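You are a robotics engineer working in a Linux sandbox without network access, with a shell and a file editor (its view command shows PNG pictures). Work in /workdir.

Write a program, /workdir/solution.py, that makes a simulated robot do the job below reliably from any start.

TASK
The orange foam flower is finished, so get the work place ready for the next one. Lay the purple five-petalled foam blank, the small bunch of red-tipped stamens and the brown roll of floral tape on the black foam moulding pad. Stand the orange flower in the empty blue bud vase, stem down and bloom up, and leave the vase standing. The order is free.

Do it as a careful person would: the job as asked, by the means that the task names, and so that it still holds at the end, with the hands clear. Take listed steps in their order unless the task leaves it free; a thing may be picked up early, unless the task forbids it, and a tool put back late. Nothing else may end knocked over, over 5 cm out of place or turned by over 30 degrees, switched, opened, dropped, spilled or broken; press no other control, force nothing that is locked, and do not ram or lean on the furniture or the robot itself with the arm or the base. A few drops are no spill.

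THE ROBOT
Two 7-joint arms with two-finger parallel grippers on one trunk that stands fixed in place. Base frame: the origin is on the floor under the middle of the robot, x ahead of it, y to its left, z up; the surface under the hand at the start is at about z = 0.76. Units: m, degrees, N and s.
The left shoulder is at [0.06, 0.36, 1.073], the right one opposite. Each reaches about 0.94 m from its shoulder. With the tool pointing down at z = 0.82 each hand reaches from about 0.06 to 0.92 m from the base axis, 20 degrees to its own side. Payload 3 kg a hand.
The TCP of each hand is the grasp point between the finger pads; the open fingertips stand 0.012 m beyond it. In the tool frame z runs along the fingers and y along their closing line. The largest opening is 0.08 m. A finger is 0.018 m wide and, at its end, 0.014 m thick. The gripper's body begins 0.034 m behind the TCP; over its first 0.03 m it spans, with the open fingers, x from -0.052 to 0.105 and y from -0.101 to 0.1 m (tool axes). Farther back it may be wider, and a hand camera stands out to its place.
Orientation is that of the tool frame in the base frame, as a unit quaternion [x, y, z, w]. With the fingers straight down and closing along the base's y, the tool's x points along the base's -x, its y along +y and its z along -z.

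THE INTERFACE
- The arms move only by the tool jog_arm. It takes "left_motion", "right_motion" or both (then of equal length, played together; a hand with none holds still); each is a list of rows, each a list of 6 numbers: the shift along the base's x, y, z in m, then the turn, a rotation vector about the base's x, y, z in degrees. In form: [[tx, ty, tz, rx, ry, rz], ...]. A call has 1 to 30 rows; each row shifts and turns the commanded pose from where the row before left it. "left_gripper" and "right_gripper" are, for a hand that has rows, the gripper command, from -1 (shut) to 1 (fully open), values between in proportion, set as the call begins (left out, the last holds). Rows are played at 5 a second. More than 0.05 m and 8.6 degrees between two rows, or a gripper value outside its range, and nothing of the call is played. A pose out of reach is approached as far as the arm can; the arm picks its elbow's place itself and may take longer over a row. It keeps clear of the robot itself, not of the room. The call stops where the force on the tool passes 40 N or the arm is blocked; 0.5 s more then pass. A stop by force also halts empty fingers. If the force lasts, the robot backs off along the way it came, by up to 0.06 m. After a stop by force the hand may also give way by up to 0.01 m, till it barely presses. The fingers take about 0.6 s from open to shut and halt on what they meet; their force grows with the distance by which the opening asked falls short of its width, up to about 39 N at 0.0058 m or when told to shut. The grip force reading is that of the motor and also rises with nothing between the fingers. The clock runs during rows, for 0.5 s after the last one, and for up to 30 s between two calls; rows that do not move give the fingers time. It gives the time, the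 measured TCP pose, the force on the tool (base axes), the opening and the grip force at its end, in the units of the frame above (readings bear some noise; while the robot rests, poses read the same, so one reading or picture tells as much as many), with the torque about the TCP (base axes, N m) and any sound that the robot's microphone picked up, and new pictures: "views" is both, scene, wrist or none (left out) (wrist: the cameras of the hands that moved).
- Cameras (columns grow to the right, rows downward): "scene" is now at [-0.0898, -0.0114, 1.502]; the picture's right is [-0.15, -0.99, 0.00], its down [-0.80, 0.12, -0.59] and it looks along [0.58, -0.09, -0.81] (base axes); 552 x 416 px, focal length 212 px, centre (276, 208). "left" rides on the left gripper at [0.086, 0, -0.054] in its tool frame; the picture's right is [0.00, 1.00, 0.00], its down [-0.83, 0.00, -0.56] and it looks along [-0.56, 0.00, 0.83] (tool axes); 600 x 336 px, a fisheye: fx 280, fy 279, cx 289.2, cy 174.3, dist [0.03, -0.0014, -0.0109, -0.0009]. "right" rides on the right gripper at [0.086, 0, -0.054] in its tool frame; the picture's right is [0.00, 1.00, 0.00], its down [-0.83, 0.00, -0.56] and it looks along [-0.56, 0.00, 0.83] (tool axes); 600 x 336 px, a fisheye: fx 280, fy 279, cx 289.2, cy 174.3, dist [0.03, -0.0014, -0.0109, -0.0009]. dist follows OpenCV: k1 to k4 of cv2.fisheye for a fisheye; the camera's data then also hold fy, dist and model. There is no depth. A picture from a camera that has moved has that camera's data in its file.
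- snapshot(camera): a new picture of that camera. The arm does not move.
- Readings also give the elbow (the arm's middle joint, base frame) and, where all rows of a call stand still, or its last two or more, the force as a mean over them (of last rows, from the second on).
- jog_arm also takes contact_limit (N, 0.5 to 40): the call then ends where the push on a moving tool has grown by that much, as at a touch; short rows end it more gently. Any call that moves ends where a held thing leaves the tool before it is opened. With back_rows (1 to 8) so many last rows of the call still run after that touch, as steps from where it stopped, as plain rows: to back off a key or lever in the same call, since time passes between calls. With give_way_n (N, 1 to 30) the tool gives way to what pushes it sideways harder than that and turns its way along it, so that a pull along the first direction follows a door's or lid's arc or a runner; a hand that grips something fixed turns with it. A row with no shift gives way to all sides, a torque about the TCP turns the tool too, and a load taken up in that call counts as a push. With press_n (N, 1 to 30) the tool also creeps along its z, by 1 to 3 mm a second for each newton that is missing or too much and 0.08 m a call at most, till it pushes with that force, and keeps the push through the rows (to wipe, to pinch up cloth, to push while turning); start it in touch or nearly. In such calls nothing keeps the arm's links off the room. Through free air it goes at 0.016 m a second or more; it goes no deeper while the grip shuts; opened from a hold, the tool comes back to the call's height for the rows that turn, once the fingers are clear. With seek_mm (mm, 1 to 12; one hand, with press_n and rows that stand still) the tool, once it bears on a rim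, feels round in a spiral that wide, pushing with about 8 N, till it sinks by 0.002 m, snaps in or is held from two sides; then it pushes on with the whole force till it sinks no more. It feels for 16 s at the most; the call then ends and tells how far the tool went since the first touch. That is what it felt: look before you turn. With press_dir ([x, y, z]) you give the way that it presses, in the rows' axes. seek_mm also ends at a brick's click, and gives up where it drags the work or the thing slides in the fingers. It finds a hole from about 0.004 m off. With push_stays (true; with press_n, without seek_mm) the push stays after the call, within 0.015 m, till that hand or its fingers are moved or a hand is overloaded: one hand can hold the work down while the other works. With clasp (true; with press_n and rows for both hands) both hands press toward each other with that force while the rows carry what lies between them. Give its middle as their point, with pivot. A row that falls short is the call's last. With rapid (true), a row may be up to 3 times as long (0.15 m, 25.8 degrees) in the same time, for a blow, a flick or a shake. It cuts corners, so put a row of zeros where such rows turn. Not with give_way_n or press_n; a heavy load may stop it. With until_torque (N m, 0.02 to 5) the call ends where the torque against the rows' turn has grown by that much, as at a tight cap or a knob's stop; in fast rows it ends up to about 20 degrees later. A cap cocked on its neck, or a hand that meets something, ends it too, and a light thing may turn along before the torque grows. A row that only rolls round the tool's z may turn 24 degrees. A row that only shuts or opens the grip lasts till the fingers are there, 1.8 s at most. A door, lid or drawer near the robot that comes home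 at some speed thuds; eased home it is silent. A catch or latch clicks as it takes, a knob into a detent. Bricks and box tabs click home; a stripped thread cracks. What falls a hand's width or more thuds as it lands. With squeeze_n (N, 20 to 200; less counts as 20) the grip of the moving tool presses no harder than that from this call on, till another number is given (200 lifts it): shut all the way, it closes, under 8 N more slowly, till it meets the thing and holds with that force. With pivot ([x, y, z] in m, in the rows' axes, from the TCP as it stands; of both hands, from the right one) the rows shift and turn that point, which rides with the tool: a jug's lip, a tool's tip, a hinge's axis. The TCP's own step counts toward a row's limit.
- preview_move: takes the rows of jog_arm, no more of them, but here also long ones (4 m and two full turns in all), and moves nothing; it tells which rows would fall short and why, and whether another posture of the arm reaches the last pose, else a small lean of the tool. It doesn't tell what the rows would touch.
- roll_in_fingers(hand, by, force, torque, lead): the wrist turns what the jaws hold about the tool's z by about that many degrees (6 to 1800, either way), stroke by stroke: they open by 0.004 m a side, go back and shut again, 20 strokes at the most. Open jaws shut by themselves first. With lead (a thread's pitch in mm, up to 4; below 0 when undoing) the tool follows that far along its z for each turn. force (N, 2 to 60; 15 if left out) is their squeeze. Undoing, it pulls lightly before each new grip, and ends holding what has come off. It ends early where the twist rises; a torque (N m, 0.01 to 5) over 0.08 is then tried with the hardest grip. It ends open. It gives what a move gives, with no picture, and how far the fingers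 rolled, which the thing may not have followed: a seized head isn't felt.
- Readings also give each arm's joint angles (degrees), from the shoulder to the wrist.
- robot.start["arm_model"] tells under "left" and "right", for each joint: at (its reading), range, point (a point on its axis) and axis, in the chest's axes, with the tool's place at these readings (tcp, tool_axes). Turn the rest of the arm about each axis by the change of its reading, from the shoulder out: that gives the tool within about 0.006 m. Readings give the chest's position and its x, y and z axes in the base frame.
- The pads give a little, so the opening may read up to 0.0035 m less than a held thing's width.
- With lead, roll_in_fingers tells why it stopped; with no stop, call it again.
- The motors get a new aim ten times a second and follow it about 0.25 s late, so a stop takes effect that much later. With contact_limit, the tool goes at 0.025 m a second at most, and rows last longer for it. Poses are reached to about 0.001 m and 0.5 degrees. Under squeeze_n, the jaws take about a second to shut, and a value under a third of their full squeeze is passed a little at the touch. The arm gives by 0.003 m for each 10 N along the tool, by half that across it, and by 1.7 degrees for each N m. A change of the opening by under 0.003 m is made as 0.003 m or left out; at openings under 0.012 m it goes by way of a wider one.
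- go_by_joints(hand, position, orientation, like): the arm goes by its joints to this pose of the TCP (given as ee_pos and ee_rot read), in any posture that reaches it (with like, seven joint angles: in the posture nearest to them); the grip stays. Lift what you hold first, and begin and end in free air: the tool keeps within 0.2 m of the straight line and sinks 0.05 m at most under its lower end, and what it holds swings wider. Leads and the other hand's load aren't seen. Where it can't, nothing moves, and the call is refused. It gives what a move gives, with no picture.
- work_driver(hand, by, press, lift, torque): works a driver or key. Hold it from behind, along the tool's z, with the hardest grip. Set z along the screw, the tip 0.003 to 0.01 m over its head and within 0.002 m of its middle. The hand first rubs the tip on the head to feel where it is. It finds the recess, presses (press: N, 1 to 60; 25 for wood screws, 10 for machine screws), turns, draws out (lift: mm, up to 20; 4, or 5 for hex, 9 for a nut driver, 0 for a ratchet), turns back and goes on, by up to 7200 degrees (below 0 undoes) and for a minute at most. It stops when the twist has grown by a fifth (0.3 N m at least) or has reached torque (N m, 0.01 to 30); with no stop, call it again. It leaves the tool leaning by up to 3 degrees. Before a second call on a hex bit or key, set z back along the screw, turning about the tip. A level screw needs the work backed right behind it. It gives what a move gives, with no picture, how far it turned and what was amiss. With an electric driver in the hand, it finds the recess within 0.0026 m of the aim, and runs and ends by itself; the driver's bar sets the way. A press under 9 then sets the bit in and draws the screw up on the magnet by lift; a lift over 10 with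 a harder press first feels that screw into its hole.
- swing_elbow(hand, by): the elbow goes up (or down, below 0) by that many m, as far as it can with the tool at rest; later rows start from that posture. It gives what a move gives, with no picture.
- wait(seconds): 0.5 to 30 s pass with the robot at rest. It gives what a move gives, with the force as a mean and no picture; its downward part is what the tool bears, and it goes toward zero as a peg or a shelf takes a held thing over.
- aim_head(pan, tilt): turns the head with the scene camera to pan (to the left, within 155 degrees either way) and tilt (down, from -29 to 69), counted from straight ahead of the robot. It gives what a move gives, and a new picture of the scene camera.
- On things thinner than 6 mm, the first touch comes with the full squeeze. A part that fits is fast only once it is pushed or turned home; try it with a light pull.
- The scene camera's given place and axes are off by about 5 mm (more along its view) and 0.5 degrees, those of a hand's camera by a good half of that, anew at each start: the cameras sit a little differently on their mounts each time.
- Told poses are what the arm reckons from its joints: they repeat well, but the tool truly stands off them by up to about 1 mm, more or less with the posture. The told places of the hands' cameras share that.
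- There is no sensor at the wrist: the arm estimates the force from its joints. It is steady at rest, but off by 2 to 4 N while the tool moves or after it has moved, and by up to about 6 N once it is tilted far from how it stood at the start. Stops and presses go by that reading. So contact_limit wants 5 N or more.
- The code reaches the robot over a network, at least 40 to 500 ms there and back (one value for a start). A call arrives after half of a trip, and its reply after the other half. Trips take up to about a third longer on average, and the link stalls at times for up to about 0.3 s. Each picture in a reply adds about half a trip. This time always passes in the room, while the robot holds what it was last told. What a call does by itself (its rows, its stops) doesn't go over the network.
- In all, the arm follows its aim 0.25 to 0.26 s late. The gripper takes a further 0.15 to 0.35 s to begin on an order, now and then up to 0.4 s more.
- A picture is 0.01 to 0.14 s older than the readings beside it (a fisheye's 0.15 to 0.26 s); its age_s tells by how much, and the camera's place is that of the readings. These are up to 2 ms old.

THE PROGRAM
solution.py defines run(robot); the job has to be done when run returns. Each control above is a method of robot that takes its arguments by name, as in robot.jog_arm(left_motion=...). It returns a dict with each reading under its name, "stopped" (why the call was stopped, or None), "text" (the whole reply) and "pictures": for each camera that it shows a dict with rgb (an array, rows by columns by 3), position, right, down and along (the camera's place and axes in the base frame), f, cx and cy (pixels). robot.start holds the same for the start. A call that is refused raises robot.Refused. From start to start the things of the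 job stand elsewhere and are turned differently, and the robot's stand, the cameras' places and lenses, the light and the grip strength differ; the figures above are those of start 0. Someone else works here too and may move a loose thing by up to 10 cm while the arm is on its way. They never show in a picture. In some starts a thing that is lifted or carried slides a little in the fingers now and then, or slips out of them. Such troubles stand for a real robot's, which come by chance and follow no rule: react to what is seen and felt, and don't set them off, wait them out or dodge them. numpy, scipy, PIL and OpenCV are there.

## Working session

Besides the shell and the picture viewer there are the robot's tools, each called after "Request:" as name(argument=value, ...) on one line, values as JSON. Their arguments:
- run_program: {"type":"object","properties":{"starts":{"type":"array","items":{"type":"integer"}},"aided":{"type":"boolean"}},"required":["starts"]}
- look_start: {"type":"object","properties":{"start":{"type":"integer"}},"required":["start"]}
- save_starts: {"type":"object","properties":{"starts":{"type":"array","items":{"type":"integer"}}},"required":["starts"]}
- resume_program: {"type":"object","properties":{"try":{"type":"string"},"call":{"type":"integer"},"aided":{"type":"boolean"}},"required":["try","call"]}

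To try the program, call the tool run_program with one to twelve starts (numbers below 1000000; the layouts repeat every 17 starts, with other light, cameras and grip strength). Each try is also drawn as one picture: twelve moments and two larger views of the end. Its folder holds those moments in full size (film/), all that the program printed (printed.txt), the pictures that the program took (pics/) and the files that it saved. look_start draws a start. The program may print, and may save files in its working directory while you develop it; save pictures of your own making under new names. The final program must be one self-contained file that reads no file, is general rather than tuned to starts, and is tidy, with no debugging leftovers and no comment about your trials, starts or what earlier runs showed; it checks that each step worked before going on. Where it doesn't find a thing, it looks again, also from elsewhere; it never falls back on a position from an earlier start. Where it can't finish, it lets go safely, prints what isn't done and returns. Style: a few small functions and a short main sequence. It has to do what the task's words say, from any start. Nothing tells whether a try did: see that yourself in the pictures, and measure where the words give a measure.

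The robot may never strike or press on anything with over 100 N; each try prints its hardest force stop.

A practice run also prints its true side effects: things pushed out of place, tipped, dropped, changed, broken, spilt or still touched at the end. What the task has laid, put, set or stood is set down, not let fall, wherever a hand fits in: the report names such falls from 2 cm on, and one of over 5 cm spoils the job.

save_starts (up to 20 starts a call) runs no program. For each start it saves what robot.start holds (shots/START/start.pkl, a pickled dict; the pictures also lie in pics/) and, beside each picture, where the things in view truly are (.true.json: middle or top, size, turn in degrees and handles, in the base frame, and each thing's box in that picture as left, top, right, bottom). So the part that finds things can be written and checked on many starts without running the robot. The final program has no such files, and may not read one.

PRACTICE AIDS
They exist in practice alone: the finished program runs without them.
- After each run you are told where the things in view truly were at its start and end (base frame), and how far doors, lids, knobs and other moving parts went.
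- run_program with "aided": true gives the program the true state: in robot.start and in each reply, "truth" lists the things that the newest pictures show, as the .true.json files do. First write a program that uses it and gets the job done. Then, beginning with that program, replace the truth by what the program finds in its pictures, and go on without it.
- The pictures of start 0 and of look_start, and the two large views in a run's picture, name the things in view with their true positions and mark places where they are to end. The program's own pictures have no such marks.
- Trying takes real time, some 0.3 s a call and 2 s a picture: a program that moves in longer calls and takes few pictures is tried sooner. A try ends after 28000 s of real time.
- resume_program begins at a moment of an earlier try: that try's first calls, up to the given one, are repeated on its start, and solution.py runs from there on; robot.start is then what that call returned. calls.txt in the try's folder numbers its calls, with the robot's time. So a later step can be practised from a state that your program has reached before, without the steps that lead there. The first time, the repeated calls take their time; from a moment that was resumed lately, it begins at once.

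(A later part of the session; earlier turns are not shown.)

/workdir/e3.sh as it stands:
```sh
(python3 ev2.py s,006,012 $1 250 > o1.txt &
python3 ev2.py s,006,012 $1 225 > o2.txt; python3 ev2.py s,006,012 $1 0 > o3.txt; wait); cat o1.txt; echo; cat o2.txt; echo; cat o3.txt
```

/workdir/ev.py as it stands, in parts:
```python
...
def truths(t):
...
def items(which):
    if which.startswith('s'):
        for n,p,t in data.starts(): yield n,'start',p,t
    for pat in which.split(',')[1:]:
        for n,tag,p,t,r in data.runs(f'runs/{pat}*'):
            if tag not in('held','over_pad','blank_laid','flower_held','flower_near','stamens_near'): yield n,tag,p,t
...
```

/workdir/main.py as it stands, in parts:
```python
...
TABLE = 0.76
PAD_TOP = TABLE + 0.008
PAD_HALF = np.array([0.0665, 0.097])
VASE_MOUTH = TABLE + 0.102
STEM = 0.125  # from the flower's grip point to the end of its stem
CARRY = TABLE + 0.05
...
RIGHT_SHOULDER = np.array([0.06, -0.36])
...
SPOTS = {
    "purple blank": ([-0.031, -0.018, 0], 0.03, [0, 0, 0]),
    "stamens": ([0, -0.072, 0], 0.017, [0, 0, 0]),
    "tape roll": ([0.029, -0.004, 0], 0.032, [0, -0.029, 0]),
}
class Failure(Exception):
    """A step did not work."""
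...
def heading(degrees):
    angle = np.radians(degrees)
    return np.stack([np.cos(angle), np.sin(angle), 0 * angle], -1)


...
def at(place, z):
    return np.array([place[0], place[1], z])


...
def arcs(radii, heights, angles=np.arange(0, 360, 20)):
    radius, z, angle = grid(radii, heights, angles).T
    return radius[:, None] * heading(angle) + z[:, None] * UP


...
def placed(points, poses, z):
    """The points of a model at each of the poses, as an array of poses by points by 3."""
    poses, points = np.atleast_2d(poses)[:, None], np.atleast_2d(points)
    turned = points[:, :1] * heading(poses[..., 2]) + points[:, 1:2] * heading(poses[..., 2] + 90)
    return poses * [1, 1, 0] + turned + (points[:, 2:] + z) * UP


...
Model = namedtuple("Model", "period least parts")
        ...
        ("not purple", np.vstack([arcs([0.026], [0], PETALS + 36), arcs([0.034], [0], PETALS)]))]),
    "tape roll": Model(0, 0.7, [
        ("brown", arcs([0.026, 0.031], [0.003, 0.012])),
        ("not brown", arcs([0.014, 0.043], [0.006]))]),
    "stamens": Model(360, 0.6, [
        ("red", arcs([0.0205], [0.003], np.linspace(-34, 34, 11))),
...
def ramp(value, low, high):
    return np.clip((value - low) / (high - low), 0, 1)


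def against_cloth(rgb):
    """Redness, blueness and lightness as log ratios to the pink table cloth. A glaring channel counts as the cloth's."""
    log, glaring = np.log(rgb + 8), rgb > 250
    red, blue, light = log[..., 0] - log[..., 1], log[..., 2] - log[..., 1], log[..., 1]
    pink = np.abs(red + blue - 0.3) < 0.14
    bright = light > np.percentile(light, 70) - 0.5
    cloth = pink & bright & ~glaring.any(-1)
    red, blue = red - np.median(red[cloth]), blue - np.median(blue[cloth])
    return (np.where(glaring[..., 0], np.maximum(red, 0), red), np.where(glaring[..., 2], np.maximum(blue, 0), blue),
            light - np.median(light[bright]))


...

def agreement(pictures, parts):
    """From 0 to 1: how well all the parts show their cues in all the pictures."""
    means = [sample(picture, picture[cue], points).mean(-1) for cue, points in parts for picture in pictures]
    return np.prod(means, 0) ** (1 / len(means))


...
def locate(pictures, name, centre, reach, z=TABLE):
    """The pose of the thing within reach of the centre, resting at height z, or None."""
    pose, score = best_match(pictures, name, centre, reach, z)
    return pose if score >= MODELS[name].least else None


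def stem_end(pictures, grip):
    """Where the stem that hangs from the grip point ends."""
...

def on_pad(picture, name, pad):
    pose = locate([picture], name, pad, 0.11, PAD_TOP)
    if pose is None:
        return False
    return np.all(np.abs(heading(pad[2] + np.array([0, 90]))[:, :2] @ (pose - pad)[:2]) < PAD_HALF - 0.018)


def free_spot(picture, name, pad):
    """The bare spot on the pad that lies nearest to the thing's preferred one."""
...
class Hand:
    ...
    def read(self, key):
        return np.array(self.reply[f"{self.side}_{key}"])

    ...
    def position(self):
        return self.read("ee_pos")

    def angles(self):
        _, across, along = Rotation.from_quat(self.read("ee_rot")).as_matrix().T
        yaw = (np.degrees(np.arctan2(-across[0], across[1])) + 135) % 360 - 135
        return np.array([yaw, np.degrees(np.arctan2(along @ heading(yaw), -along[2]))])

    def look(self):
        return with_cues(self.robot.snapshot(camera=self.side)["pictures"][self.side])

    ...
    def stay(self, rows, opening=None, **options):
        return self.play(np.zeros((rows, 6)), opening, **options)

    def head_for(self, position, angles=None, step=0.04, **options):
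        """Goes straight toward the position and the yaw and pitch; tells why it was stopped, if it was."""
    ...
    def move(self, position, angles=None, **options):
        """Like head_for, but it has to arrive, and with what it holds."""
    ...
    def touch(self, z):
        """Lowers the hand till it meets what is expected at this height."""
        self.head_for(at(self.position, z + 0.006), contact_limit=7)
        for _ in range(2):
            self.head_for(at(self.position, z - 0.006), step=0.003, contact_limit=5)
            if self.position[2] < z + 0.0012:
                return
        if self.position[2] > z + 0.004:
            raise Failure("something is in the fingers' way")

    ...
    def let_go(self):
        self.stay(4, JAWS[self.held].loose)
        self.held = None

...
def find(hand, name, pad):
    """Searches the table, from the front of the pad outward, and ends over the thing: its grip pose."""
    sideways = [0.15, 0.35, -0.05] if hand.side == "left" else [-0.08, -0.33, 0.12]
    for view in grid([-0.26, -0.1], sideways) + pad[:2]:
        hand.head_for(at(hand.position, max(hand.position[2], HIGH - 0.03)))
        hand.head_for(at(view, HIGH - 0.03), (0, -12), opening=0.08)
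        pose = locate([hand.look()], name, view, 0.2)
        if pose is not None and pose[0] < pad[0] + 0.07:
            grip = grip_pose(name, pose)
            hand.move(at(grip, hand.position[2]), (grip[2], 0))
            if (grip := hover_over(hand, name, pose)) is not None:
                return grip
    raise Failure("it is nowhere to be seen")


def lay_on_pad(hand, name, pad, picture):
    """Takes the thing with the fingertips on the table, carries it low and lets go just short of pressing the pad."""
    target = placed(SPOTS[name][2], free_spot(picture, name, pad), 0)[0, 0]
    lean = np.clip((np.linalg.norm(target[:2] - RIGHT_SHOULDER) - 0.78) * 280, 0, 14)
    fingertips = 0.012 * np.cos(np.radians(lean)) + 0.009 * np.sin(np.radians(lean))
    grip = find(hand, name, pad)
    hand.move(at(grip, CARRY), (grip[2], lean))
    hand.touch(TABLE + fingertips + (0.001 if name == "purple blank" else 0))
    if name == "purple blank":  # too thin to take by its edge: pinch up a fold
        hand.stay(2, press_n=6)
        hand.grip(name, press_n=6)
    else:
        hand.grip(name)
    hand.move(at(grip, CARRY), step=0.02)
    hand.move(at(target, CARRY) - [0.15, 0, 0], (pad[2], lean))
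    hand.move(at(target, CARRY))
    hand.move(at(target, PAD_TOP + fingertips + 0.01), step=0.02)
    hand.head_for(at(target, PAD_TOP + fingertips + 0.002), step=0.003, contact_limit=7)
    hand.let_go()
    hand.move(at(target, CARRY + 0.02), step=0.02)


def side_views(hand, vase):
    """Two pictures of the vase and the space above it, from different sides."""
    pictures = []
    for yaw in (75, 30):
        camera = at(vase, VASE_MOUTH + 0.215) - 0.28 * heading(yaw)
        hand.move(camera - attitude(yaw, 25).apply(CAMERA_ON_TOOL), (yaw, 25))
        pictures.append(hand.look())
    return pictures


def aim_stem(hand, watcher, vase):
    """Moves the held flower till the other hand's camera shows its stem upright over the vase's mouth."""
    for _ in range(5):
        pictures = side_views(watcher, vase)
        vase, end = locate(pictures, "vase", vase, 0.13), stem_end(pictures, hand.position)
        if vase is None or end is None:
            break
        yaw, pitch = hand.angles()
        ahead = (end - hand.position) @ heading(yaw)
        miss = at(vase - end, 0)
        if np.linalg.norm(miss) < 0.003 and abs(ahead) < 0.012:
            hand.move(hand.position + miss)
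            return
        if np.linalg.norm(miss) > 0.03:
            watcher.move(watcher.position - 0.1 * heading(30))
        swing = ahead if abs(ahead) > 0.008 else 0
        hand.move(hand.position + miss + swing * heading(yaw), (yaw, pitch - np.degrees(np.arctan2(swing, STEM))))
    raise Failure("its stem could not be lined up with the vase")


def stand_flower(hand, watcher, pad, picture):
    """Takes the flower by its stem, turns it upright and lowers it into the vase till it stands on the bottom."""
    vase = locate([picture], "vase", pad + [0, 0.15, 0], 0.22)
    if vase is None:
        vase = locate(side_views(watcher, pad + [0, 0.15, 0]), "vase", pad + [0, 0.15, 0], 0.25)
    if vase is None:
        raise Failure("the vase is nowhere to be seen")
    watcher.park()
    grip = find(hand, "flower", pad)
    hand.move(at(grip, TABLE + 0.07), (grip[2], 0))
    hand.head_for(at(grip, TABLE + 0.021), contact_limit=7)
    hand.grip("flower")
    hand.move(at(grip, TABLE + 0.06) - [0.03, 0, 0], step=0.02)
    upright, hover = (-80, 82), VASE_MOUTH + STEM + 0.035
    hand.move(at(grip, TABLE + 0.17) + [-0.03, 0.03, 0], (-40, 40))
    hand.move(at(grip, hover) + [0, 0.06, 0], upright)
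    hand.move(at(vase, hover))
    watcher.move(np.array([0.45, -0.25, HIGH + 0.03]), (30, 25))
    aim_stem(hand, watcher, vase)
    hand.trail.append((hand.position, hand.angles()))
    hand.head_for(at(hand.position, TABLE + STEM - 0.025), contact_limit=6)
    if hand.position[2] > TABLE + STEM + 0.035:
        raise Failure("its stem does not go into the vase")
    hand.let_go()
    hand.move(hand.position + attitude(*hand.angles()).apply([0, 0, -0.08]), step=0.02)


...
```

View /workdir/v/a.png

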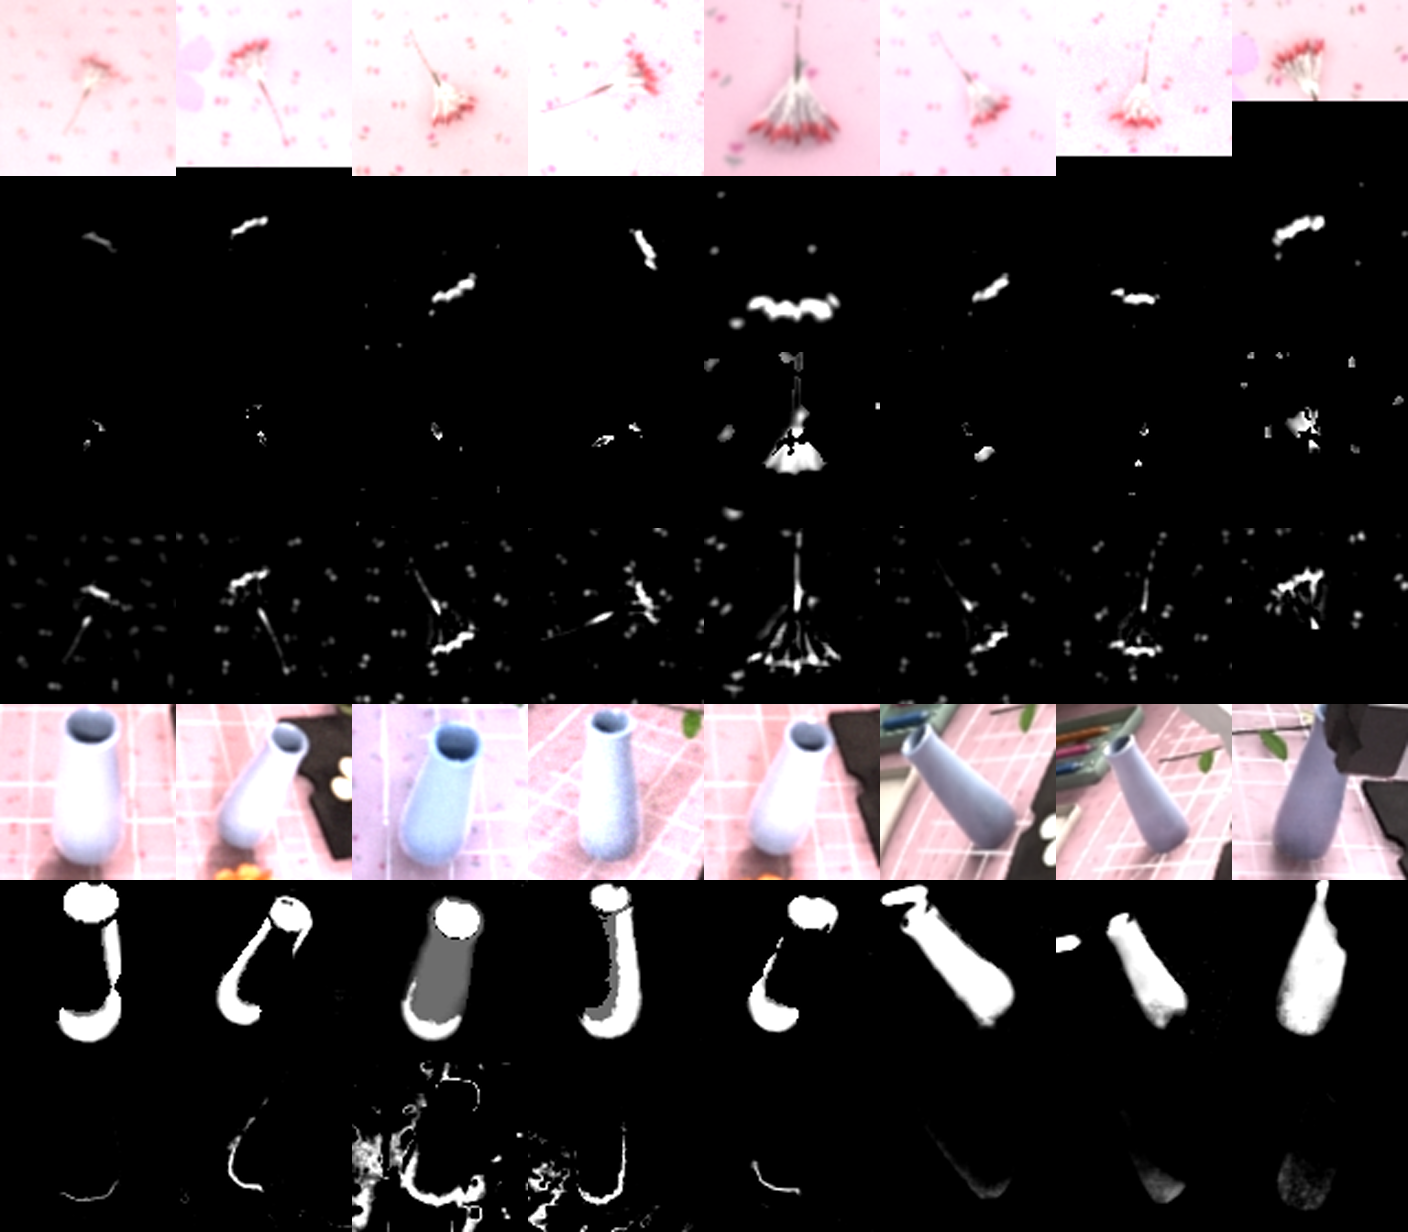

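```bash
cd /workdir && grep -h -B3 -A2 "touch" runs/012_start24/log.txt | cut -c1-260 | sed 's/q\[[^]]*\]//' | head -70; grep -h "touch" runs/012_start19/log.txt runs/012_start32/log.txt | cut -c1-260 | sed 's/q\[[^]]*\]//'
```

```text
PIC 3 hover_over
   purple blank [0.599, -0.2002, 7.6207] 1.00
24 r lay_on_pad/move/head_for [0.5994, -0.2005, 0.8099] a[0. 0.] F[2.2, -0.5, -0.1] o0.0175 0.1   
26 r lay_on_pad/touch/head_for [0.5995, -0.2007, 0.779] a[0. 0.] F[0.3, 0.3, -0.7] o0.0175 0.1   
28 r lay_on_pad/touch/head_for [0.5998, -0.2005, 0.7742] a[-0.  0.] F[0.6, -0.7, 1.6] o0.0175 0.1  STOP stopped in row 4 (right hand): the force on the tool changed by as much as was asked; the commanded pose now l 
29 r lay_on_pad/touch/head_for [0.6004, -0.2, 0.7738] a[-0.  0.] F[1.2, -1.0, 0.9] o0.0175 0.0  STOP stopped in row 3 (right hand): the force on the tool changed by as much as was asked; the commanded pose now l 
30 r run/lay_on_pad/stay [0.6, -0.2, 0.7737] a[-0.  0.] F[-0.2, -0.8, 5.0] o0.0175 0.1   
32 r lay_on_pad/grip/stay [0.6004, -0.1998, 0.7738] a[-0.  0.] F[1.8, 1.9, 5.9] o0.0019 41.0   
--
PIC 7 hover_over
   stamens [0.5203, -0.1475, 167.1643] 0.95
68 r lay_on_pad/move/head_for [0.5018, -0.1437, 0.8102] a[-13.  -0.] F[-0.2, 0.2, 0.8] o0.043 0.2   
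70 r lay_on_pad/touch/head_for [0.5023, -0.143, 0.7783] a[-13.  -0.] F[0.5, -1.1, -1.1] o0.043 0.1   
71 r lay_on_pad/touch/head_for [0.5022, -0.1435, 0.7723] a[-13.  -0.] F[1.0, -0.2, 1.5] o0.043 0.1  STOP stopped in row 4 (right hand): the force on the tool changed by as much as was asked; the commanded pose now l 
73 r lay_on_pad/grip/stay [0.5023, -0.1435, 0.7722] a[-13.  -0.] F[0.9, -0.3, 1.3] o0.0264 30.6   
74 r lay_on_pad/move/head_for [0.5017, -0.1428, 0.8103] a[-13.  -0.] F[0.9, -1.0, -1.9] o0.0264 30.6   
--
PIC 11 hover_over
   stamens [0.5633, -0.1468, -130.25] 0.90
102 r lay_on_pad/move/head_for [0.5509, -0.1621, 0.8096] a[50.  0.] F[0.7, -1.0, -1.3] o0.043 0.0   
104 r lay_on_pad/touch/head_for [0.5511, -0.1613, 0.7777] a[50.  0.] F[1.6, 0.8, -0.8] o0.043 0.1   
106 r lay_on_pad/touch/head_for [0.5512, -0.162, 0.7723] a[50. -0.] F[1.7, -0.4, -0.2] o0.043 0.2  STOP stopped in row 4 (right hand): the force on the tool passed its limit at 40 N (the readings are from after the 
108 r lay_on_pad/grip/stay [0.5512, -0.162, 0.7724] a[50.  0.] F[2.2, 0.0, -1.1] o0.0264 30.8   
109 r lay_on_pad/move/head_for [0.5506, -0.1612, 0.81] a[50. -0.] F[0.7, -0.7, -0.5] o0.0264 31.2   
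--
PIC 15 hover_over
   tape roll [0.5847, -0.2811, 0.0] 0.93
140 r lay_on_pad/move/head_for [0.5845, -0.3102, 0.8098] a[0. 8.] F[0.9, 1.2, 1.1] o0.0302 0.1   
142 r lay_on_pad/touch/head_for [0.585, -0.3108, 0.7786] a[0. 8.] F[0.2, -0.5, 1.2] o0.0302 0.1   
143 r lay_on_pad/touch/head_for [0.5843, -0.3104, 0.7736] a[-0.  8.] F[0.8, 0.1, 0.1] o0.0302 0.1  STOP stopped in row 4 (right hand): the force on the tool passed its limit at 40 N (the readings are from after the 
146 r lay_on_pad/grip/stay [0.5845, -0.3103, 0.7738] a[-0.  8.] F[1.6, -1.4, -0.6] o0.0082 40.9   
147 r lay_on_pad/move/head_for [0.585, -0.3104, 0.8097] a[0. 8.] F[0.3, -1.5, -2.4] o0.0082 40.5   
114 r lay_on_pad/touch/head_for [0.4422, -0.3643, 0.7773] a[32.  0.] F[0.4, 0.9, 0.2] o0.0431 0.1   
115 r lay_on_pad/touch/head_for [0.4429, -0.3641, 0.7725] a[32.  0.] F[0.8, 0.6, 0.9] o0.0431 0.2  STOP stopped in row 4 (right hand): the force on the tool changed by as much as was asked; the commanded pose now l 
156 r lay_on_pad/touch/head_for [0.4175, -0.0457, 0.7781] a[ 0. -0.] F[0.5, 0.0, 0.7] o0.0297 0.1   
158 r lay_on_pad/touch/head_for [0.4178, -0.0457, 0.7725] a[-0. -0.] F[-0.1, -0.2, 1.5] o0.0297 0.1  STOP stopped in row 5 (right hand): the force on the tool changed by as much as was asked; the commanded pose now l 
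275 r lay_on_pad/touch/head_for [0.5004, -0.0523, 0.7795] a[0. 0.] F[1.1, -0.2, 0.0] o0.0176 0.2   
277 r lay_on_pad/touch/head_for [0.5005, -0.0519, 0.7737] a[0. 0.] F[1.4, 0.0, 0.4] o0.0176 0.0  STOP stopped in row 5 (right hand): the force on the tool changed by as much as was asked; the commanded pose now l 
21 r lay_on_pad/touch/head_for [0.4467, -0.2001, 0.7796] a[-0.  0.] F[-0.6, -0.4, 1.6] o0.0186 0.0   
23 r lay_on_pad/touch/head_for [0.4475, -0.1996, 0.7739] a[0. 0.] F[-0.5, -1.0, 0.8] o0.0175 0.0  STOP stopped in row 4 (right hand): the force on the tool changed by as much as was asked; the commanded pose now l 
60 r lay_on_pad/touch/head_for [0.4307, -0.1359, 0.778] a[114.  -0.] F[-0.8, -0.8, 1.6] o0.0429 0.0   
61 r lay_on_pad/touch/head_for [0.4307, -0.1356, 0.7724] a[114.  -0.] F[0.1, -1.0, 1.2] o0.0429 0.0  STOP stopped in row 4 (right hand): the force on the tool changed by as much as was asked; the commanded pose now l 
99 r lay_on_pad/touch/head_for [0.3437, -0.2452, 0.7779] a[-0. -0.] F[0.4, -0.3, 1.2] o0.03 0.2   
101 r lay_on_pad/touch/head_for [0.3434, -0.2453, 0.7724] a[-0. -0.] F[0.5, -1.0, 0.9] o0.0296 0.1  STOP stopped in row 4 (right hand): the force on the tool changed by as much as was asked; the commanded pose now l 
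```

```bash
cd /workdir && python3 - <<'E'
import json,glob,numpy as np,ev
np.set_printoptions(precision=3,suppress=True)
for n in range(17):
    T={}
    for f in glob.glob(f'shots/{n}/pics/*.true.json'): T.update(ev.truths(json.load(open(f))['things']))
    print(n,T['pad'],{k[:5]:(v-T['pad']*[1,1,0]).round(3).tolist() for k,v in T.items() if k in('tape roll','stamens','vase')})
t=json.load(open(glob.glob('shots/0/pics/*scene.true.json')[0]))['things']
print([(x['name'],np.round(np.array(x['centre'][:2])-[.757,-.003],2).tolist()) for x in t if 'centre' in x and x['centre'][0]<0.9 and abs(x['centre'][1])<0.6 and x['centre'][2]>.75])
E
```

```text
0 [ 0.757 -0.004  5.194] {'tape ': [-0.226, 0.023, 0.0], 'stame': [-0.285, -0.397, -19.0], 'vase': [0.01, 0.147, 0.0]}
1 [ 0.757 -0.054  5.194] {'tape ': [-0.343, -0.043, 0.0], 'stame': [-0.173, 0.043, -47.0], 'vase': [-0.041, 0.188, 0.0]}
2 [0.707 0.046 5.194] {'tape ': [-0.289, -0.059, 0.0], 'stame': [-0.251, -0.399, 209.0], 'vase': [0.002, 0.234, 0.0]}
3 [ 0.757 -0.104  5.194] {'tape ': [-0.3, -0.005, 0.0], 'stame': [-0.209, -0.329, -71.0], 'vase': [-0.038, 0.136, 0.0]}
4 [ 0.707 -0.004  5.194] {'tape ': [-0.351, -0.067, 0.0], 'stame': [-0.273, 0.001, 120.0]}
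5 [ 0.757 -0.104  5.194] {'tape ': [-0.35, 0.121, 0.0], 'stame': [-0.211, -0.407, 215.0], 'vase': [-0.018, 0.161, 0.0]}
6 [ 0.807 -0.154  5.194] {'tape ': [-0.312, -0.059, 0.0], 'stame': [-0.279, -0.359, 212.0], 'vase': [0.018, 0.202, 0.0]}
7 [ 0.807 -0.104  5.194] {'tape ': [-0.22, -0.176, 0.0], 'stame': [-0.286, -0.044, 166.0], 'vase': [0.02, 0.182, 0.0]}
8 [ 0.757 -0.104  5.194] {'tape ': [-0.317, 0.075, 0.0], 'stame': [-0.347, -0.162, 163.0], 'vase': [-0.003, 0.161, 0.0]}
9 [ 0.757 -0.104  5.194] {'tape ': [-0.311, -0.0, 0.0], 'stame': [-0.27, -0.197, 3.0], 'vase': [0.006, 0.134, 0.0]}
10 [ 0.757 -0.054  5.194] {'tape ': [-0.33, -0.024, 0.0], 'stame': [-0.191, -0.299, 218.0], 'vase': [0.012, 0.154, 0.0]}
11 [ 0.807 -0.154  5.194] {'tape ': [-0.256, -0.026, 0.0], 'stame': [-0.232, -0.312, -34.0], 'vase': [-0.05, 0.161, 0.0]}
12 [ 0.757 -0.004  5.194] {'tape ': [-0.32, 0.071, 0.0], 'stame': [-0.252, -0.358, 171.0], 'vase': [-0.037, 0.155, 0.0]}
13 [ 0.807 -0.154  5.194] {'tape ': [-0.302, 0.065, 0.0], 'stame': [-0.315, -0.293, 51.0], 'vase': [-0.014, 0.196, 0.0]}
14 [ 0.707 -0.054  5.194] {'tape ': [-0.307, -0.167, 0.0], 'stame': [-0.21, -0.153, 25.0], 'vase': [-0.014, 0.132, 0.0]}
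15 [ 0.657 -0.104  5.194] {'tape ': [-0.309, -0.112, 0.0], 'stame': [-0.235, -0.012, -68.0], 'vase': [-0.044, 0.159, 0.0]}
16 [ 0.657 -0.104  5.194] {'tape ': [-0.27, 0.023, 0.0], 'stame': [-0.355, -0.123, 23.0], 'vase': [-0.022, 0.231, 0.0]}
[('floral tape roll', [-0.23, 0.02]), ('moulding pad', [0.0, 0.0]), ('foam flower blank', [-0.21, -0.1]), ('stamen bunch', [-0.29, -0.4]), ('foam flower', [-0.18, 0.18]), ('foam flower blank', [-0.07, -0.15]), ('iron', [0.13, -0.23]), ('sponge', [-0.05, -0.43]), ('foam leaf', [-0.07, 0.36]), ('foam leaf', [-0.07, 0.46]), ('blank tray', [-0.03, 0.41]), ('cutting mat', [0.07, -0.05]), ('art brush', [-0.11, -0.52]), ('foam flower blank', [-0.02, 0.04]), ('bud vase', [0.01, 0.15])]
```

```bash
cd /workdir && python3 - <<'E'
s=open('main.py').read()
def rep(a,b):
    global s
    assert s.count(a)==1,a
    s=s.replace(a,b)
a=s.index('def against_cloth'); b=s.index('def agreement')
s=s[:a]+'''def against_cloth(rgb, glare):
    """Redness, blueness and lightness as log ratios to the pink table cloth. Glare is taken for the cloth's colour."""
    log = np.log(rgb + 8)
    red, blue, light = log[0] - log[1], log[2] - log[1], log[1]
    bright = light > np.percentile(light, 70) - 0.5
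    cloth = bright & (np.abs(red + blue - 0.3) < 0.14) & (glare.max(0) < 0.5)
    red, blue = red - np.median(red[cloth]), blue - np.median(blue[cloth])
    return red - glare[0] * np.minimum(red, 0), blue - glare[2] * np.minimum(blue, 0), light - np.median(light[bright])


def with_cues(picture):
    """Adds maps, from 0 to 1, of colours and thin dark lines."""
    rgb = cv2.GaussianBlur(picture["rgb"].astype(np.float32), (0, 0), 0.6).transpose(2, 0, 1)
    glare = ramp(rgb, 245, 252)
    red, blue, light = against_cloth(rgb, glare)
    less_green = cv2.medianBlur(rgb[1].astype(np.uint8), 121) - rgb[1]
    thin, thick = (cv2.morphologyEx(np.log(rgb.mean(0) + 8), cv2.MORPH_BLACKHAT, np.ones((n, n))) for n in (5, 11))
    cues = {
        "purple": np.maximum(ramp(blue, 0.08, 0.22) * ramp(blue + red, -0.02, 0.08) * ramp(blue - red, 0.05, 0.15),
                             glare[2] * ramp(less_green, 4, 14)),
        "pink or purple": ramp(np.minimum(rgb[0], rgb[2]) - rgb[1], 6, 16),
        "blue": ramp(blue - red, 0.1, 0.25) * ramp(blue + red, 0.12, 0.04) * ramp(blue, -0.06, 0.01),
        "orange": ramp(blue, -0.2, -0.45) * np.maximum(ramp(red, 0.06, 0.18), glare[0] * ramp(light, 0.05, -0.05)),
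        "brown": ramp(blue, -0.08, -0.2) * ramp(light, -0.2, -0.45) * ramp(red, -0.12, -0.04),
        "red": ramp(red, 0.04, 0.3) * ramp(blue, -0.32, -0.2),
        "pale": np.maximum(ramp(red, -0.02, -0.12) * ramp(blue, -0.3, -0.2) * ramp(light, -0.9, -0.6), 0.35 * glare[0]),
        "dark": ramp(light, -0.45, -0.95),
        "stem": ramp(thick, 0.06, 0.6),
        "wire": np.maximum(ramp(thin, 0.01, 0.2), ramp(light, -0.7, -1.0)),
    }
    return {**picture, **cues, **{"not " + name: 1 - cue for name, cue in cues.items()}}


'''+s[b:]
rep('''    "tape roll": Model(0, 0.7, [''','''    "blank on the pad": Model(0, 0.65, [
        ("pink or purple", arcs([0.006, 0.012, 0.018], [0.002])),
        ("not pink or purple", arcs([0.036], [0.002]))]),
    "tape roll": Model(0, 0.7, [''')
rep('''    pose = locate([picture], name, pad, 0.11, PAD_TOP)
    if pose is None:
        return False
    return np.all(np.abs(heading(pad[2] + np.array([0, 90]))[:, :2] @ (pose - pad)[:2]) < PAD_HALF - 0.018)
''','''    pose = locate([picture], "blank on the pad" if name == "purple blank" else name, pad, 0.11, PAD_TOP)
    return pose is not None and within_pad(pose, pad, -0.018)
''')
rep('''def on_pad(picture''','''def within_pad(place, pad, margin):
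    return np.all(np.abs(heading(pad[2] + np.array([0, 90])) @ at(place - pad, 0)) < PAD_HALF + margin)


def on_pad(picture''')
rep('''        self.head_for(at(self.position, z + 0.006), contact_limit=7)
        for _ in range(2):
            self.head_for(at(self.position, z - 0.006), step=0.003, contact_limit=5)
''','''        self.head_for(at(self.position, z + 0.004), contact_limit=7)
        for _ in range(2):
            self.head_for(at(self.position, z - 0.003), step=0.0012, contact_limit=5)
''')
a=s.index('def lay_on_pad'); b=s.index('def side_views')
s=s[:a]+'''def lay_on_pad(hand, name, pad, picture):
    """Takes the thing with the fingertips on the table, carries it low and lets go just short of pressing the pad."""
    target = placed(SPOTS[name][2], free_spot(picture, name, pad), 0)[0, 0]
    lean = np.clip((np.linalg.norm(target[:2] - RIGHT_SHOULDER) - 0.78) * 280, 0, 14)
    fingertips = 0.012 * np.cos(np.radians(lean)) + 0.009 * np.sin(np.radians(lean))
    grip = find(hand, name, pad)
    hand.move(at(grip, CARRY), (grip[2], lean))
    floor = PAD_TOP if within_pad(grip, pad, 0.01) else TABLE
    if name == "purple blank":  # too thin to take by its edge: pinch up a fold
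        hand.touch(floor + fingertips + 0.001)
        hand.stay(2, press_n=6)
        hand.grip(name, press_n=6)
    else:
        hand.touch(floor + fingertips)
        hand.grip(name)
    hand.move(at(grip, CARRY), step=0.02)
    hand.move(at(target, CARRY) - [0.15, 0, 0], (pad[2], lean))
    hand.move(at(target, CARRY))
    now = locate([hand.look()], "pad", pad, 0.12)
    if now is not None and np.linalg.norm((now - pad)[:2]) > 0.015:
        raise Failure("the pad has been moved")
    hand.move(at(target, PAD_TOP + fingertips + 0.011), step=0.02)
    if name != "purple blank":  # whose petals hang below the fingertips
        hand.head_for(at(target, PAD_TOP + fingertips + 0.0025), step=0.003, contact_limit=7)
    hand.let_go()
    hand.move(at(target, CARRY + 0.02), step=0.02)


'''+s[b:]
a=s.index('def aim_stem'); b=s.index('def stand_flower')
s=s[:a]+'''def thread_stem(hand, watcher, vase):
    """Lines the stem up with the vase and dips it, till the other hand's camera shows its end inside the mouth."""
    hover = hand.position[2]
    for _ in range(8):
        pictures = side_views(watcher, vase)
        vase, end = locate(pictures, "vase", vase, 0.13), stem_end(pictures, hand.position)
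        if vase is None or end is None:
            break
        miss = at(vase - end, 0)
        if end[2] < VASE_MOUTH - 0.01 and np.linalg.norm(miss) < 0.009:
            return
        yaw, pitch = hand.angles()
        ahead = (end - hand.position) @ heading(yaw)
        swing = ahead if abs(ahead) > 0.008 else 0
        if np.linalg.norm(miss) > 0.03:
            watcher.move(watcher.position - 0.1 * heading(30))
        hand.move(at(hand.position, hover))
        hand.move(hand.position + miss + swing * heading(yaw), (yaw, pitch - np.degrees(np.arctan2(swing, STEM))))
        if np.linalg.norm(miss) < 0.003 and abs(ahead) < 0.012:
            hand.trail.append((hand.position, hand.angles()))
            hand.head_for(at(hand.position, VASE_MOUTH + STEM - 0.02), contact_limit=6)
    raise Failure("its stem could not be lined up with the vase")


'''+s[b:]
rep('''    aim_stem(hand, watcher, vase)
    hand.trail.append((hand.position, hand.angles()))
''','''    thread_stem(hand, watcher, vase)
''')
rep('[0.15, 0.35, -0.05] if hand.side == "left" else [-0.08, -0.33, 0.12]','[0.15, 0.35, -0.05] if hand.side == "left" else [-0.08, -0.33, 0.06]')
open('main.py','w').write(s)
E
sh e3.sh flower,stamens,blank,vase 2>&1 | cut -c1-220
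```

```text
flower n 47 score min/p10/med [0.75 0.8  0.93] err mean [-0.21 -0.08 -0.57] sd [3.52 2.9  0.4 ] max [10.66  6.55  1.45]
  low: [('58l', 0.75), ('75l', 0.76), ('45l', 0.77), ('15l', 0.78)]  missed: 0 []
  false: [('006/7:1', 0.67, [0.99, 0.25, -177.76]), ('012/19:26', 0.65, [0.59, 0.16, 123.74]), ('16l', 0.6, [0.79, 0.28, -15.56]), ('66l', 0.6, [0.84, 0.32, -141.17])]
stamens n 50 score min/p10/med [0.46 0.59 0.66] err mean [-1.13 -0.74  1.98] sd [ 2.52  3.13 35.31] max [  7.52  12.29 178.35]
  low: [('62r', 0.46), ('14r', 0.56), ('47r', 0.57), ('71r', 0.57)]  missed: 2 [('006/15:2', 0.58), ('012/24:4', 0.61)]
  false: [('006/2:1', 0.72, [0.71, 0.45, -67.8]), ('10l', 0.72, [0.76, 0.35, -143.02]), ('54l', 0.72, [0.76, 0.31, -141.0]), ('66l', 0.72, [0.66, 0.31, -68.44])]
purple blank n 66 score min/p10/med [0.88 0.99 1.  ] err mean [-1.28 -1.12  7.64] sd [2.18 2.38 2.22] max [ 6.53  6.07 14.03]
  low: [('012/19:38', 0.88), ('006/15:9', 0.96), ('012/19:6', 0.97), ('59r', 0.98)]  missed: 0 []
  false: [('012/19:13', 0.83, [0.51, -0.07, -24.5]), ('012/19:3', 0.83, [0.51, -0.07, -25.62]), ('012/19:21', 0.82, [0.51, -0.07, -25.74]), ('012/19:7', 0.82, [0.51, -0.07, -24.54])]
vase n 47 score min/p10/med [0.65 0.82 0.88] err mean [-0.8  -0.36  0.  ] sd [3.23 3.11 0.  ] max [7.5  9.68 0.  ]
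  low: [('006/15:7', 0.65), ('006/15:6', 0.65), ('006/15:10', 0.76), ('50l', 0.79)]  missed: 3 [('15l', 0.41), ('006/15:0', 0.32), ('006/15:1', 0.4)]
  false: [('012/19:36', 0.81, [0.7, 0.27, 0.0]), ('012/19:19', 0.8, [0.7, 0.27, 0.0]), ('012/19:24', 0.8, [0.7, 0.27, 0.0]), ('012/19:28', 0.8, [0.7, 0.27, 0.0])]

flower n 47 score min/p10/med [0.75 0.81 0.93] err mean [-0.32 -0.05 -0.53] sd [3.53 2.91 0.44] max [10.65  6.62  1.44]
  low: [('58l', 0.75), ('45l', 0.77), ('42l', 0.78), ('15l', 0.79)]  missed: 0 []
  false: [('006/7:1', 0.67, [0.99, 0.25, -178.33]), ('012/19:26', 0.65, [0.59, 0.16, 123.74]), ('66l', 0.61, [0.84, 0.32, -141.19]), ('16l', 0.6, [0.79, 0.27, -17.93])]
stamens n 52 score min/p10/med [0.58 0.67 0.74] err mean [-0.95 -0.65 -4.83] sd [ 2.45  3.17 33.82] max [  6.87  13.21 175.36]
  low: [('62r', 0.58), ('006/15:2', 0.64), ('47r', 0.65), ('71r', 0.66)]  missed: 0 []
  false: [('49l', 0.72, [0.66, 0.3, -74.84]), ('43l', 0.7, [0.78, 0.32, -62.75]), ('78l', 0.7, [0.78, 0.37, -58.22]), ('56l', 0.7, [0.78, 0.32, -58.74])]
purple blank n 66 score min/p10/med [0.88 0.98 1.  ] err mean [-0.94 -1.15  8.46] sd [2.22 2.31 1.51] max [ 6.63  5.61 12.76]
  low: [('012/19:38', 0.88), ('73r', 0.96), ('012/19:15', 0.96), ('012/19:6', 0.97)]  missed: 0 []
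  false: [('70r', 0.78, [0.91, -0.23, 16.87]), ('66r', 0.75, [0.84, -0.38, 20.15]), ('012/19:21', 0.74, [0.51, -0.07, -26.18]), ('012/19:13', 0.74, [0.51, -0.07, -25.77])]
vase n 50 score min/p10/med [0.65 0.82 0.89] err mean [-0.49 -0.22  0.  ] sd [2.97 3.24 0.  ] max [7.55 9.3  0.  ]
  low: [('15l', 0.65), ('006/15:0', 0.68), ('13l', 0.8), ('62l', 0.81)]  missed: 0 []
  false: [('012/19:19', 0.81, [0.7, 0.26, 0.0]), ('46l', 0.78, [0.71, 0.16, 0.0]), ('006/15:16', 0.77, [0.58, 0.02, 0.0]), ('012/24:18', 0.76, [0.81, 0.07, 0.0])]

flower n 47 score min/p10/med [0.89 0.91 0.94] err mean [-0.09 -0.12 -0.59] sd [2.76 2.93 0.39] max [7.89 6.7  1.45]
  low: [('75l', 0.89), ('51l', 0.9), ('64l', 0.9), ('12l', 0.91)]  missed: 0 []
  false: [('006/7:1', 0.66, [0.99, 0.25, -178.18]), ('012/19:26', 0.65, [0.59, 0.16, 123.74]), ('66l', 0.61, [0.84, 0.32, -141.17]), ('012/32:9', 0.59, [0.57, 0.08, -153.48])]
stamens n 52 score min/p10/med [0.65 0.75 0.86] err mean [-0.94 -0.65 -4.82] sd [ 2.43  3.05 34.51] max [  6.72  12.56 177.77]
  low: [('62r', 0.65), ('012/19:13', 0.69), ('012/19:21', 0.72), ('012/19:3', 0.73)]  missed: 0 []
  false: [('54l', 0.69, [0.78, 0.32, -62.84]), ('65l', 0.69, [0.73, 0.37, -63.14]), ('79l', 0.69, [0.83, 0.27, -62.72]), ('78l', 0.69, [0.78, 0.36, -58.75])]
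purple blank n 66 score min/p10/med [0.81 0.97 1.  ] err mean [-0.92 -1.07  8.28] sd [2.19 2.29 1.18] max [ 5.98  5.61 11.54]
  low: [('012/19:37', 0.81), ('012/19:38', 0.88), ('43r', 0.93), ('012/19:11', 0.93)]  missed: 0 []
  false: [('16r', 0.79, [0.47, -0.2, -27.17]), ('70r', 0.77, [0.91, -0.23, 29.45]), ('66r', 0.74, [0.84, -0.38, 19.74]), ('012/19:3', 0.72, [0.51, -0.07, -26.96])]
vase n 50 score min/p10/med [0.79 0.84 0.92] err mean [-0.09 -0.23  0.  ] sd [3.14 2.81 0.  ] max [8.68 8.32 0.  ]
  low: [('13l', 0.79), ('62l', 0.79), ('2l', 0.81), ('006/2:1', 0.81)]  missed: 0 []
  false: [('012/19:19', 0.81, [0.7, 0.26, 0.0]), ('012/24:8', 0.81, [0.81, 0.07, 0.0]), ('46l', 0.77, [0.71, 0.16, 0.0]), ('006/15:16', 0.76, [0.58, 0.02, 0.0])]
```

```bash
cd /workdir && python3 - <<'E'
s=open('main.py').read()
def rep(a,b):
    global s
    assert s.count(a)==1,a
    s=s.replace(a,b)
rep('"stamens": Model(360, 0.6, [','"stamens": Model(360, 0.55, [')
rep('red, blue = red - np.median(red[cloth]), blue - np.median(blue[cloth])','red, blue = (plane - (np.median(plane[cloth]) if cloth.any() else 0.15) for plane in (red, blue))')
open('main.py','w').write(s)
E
cat main.py hook.py > solution.py; python3 -c "import solution"
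```

```text
(no output)
```

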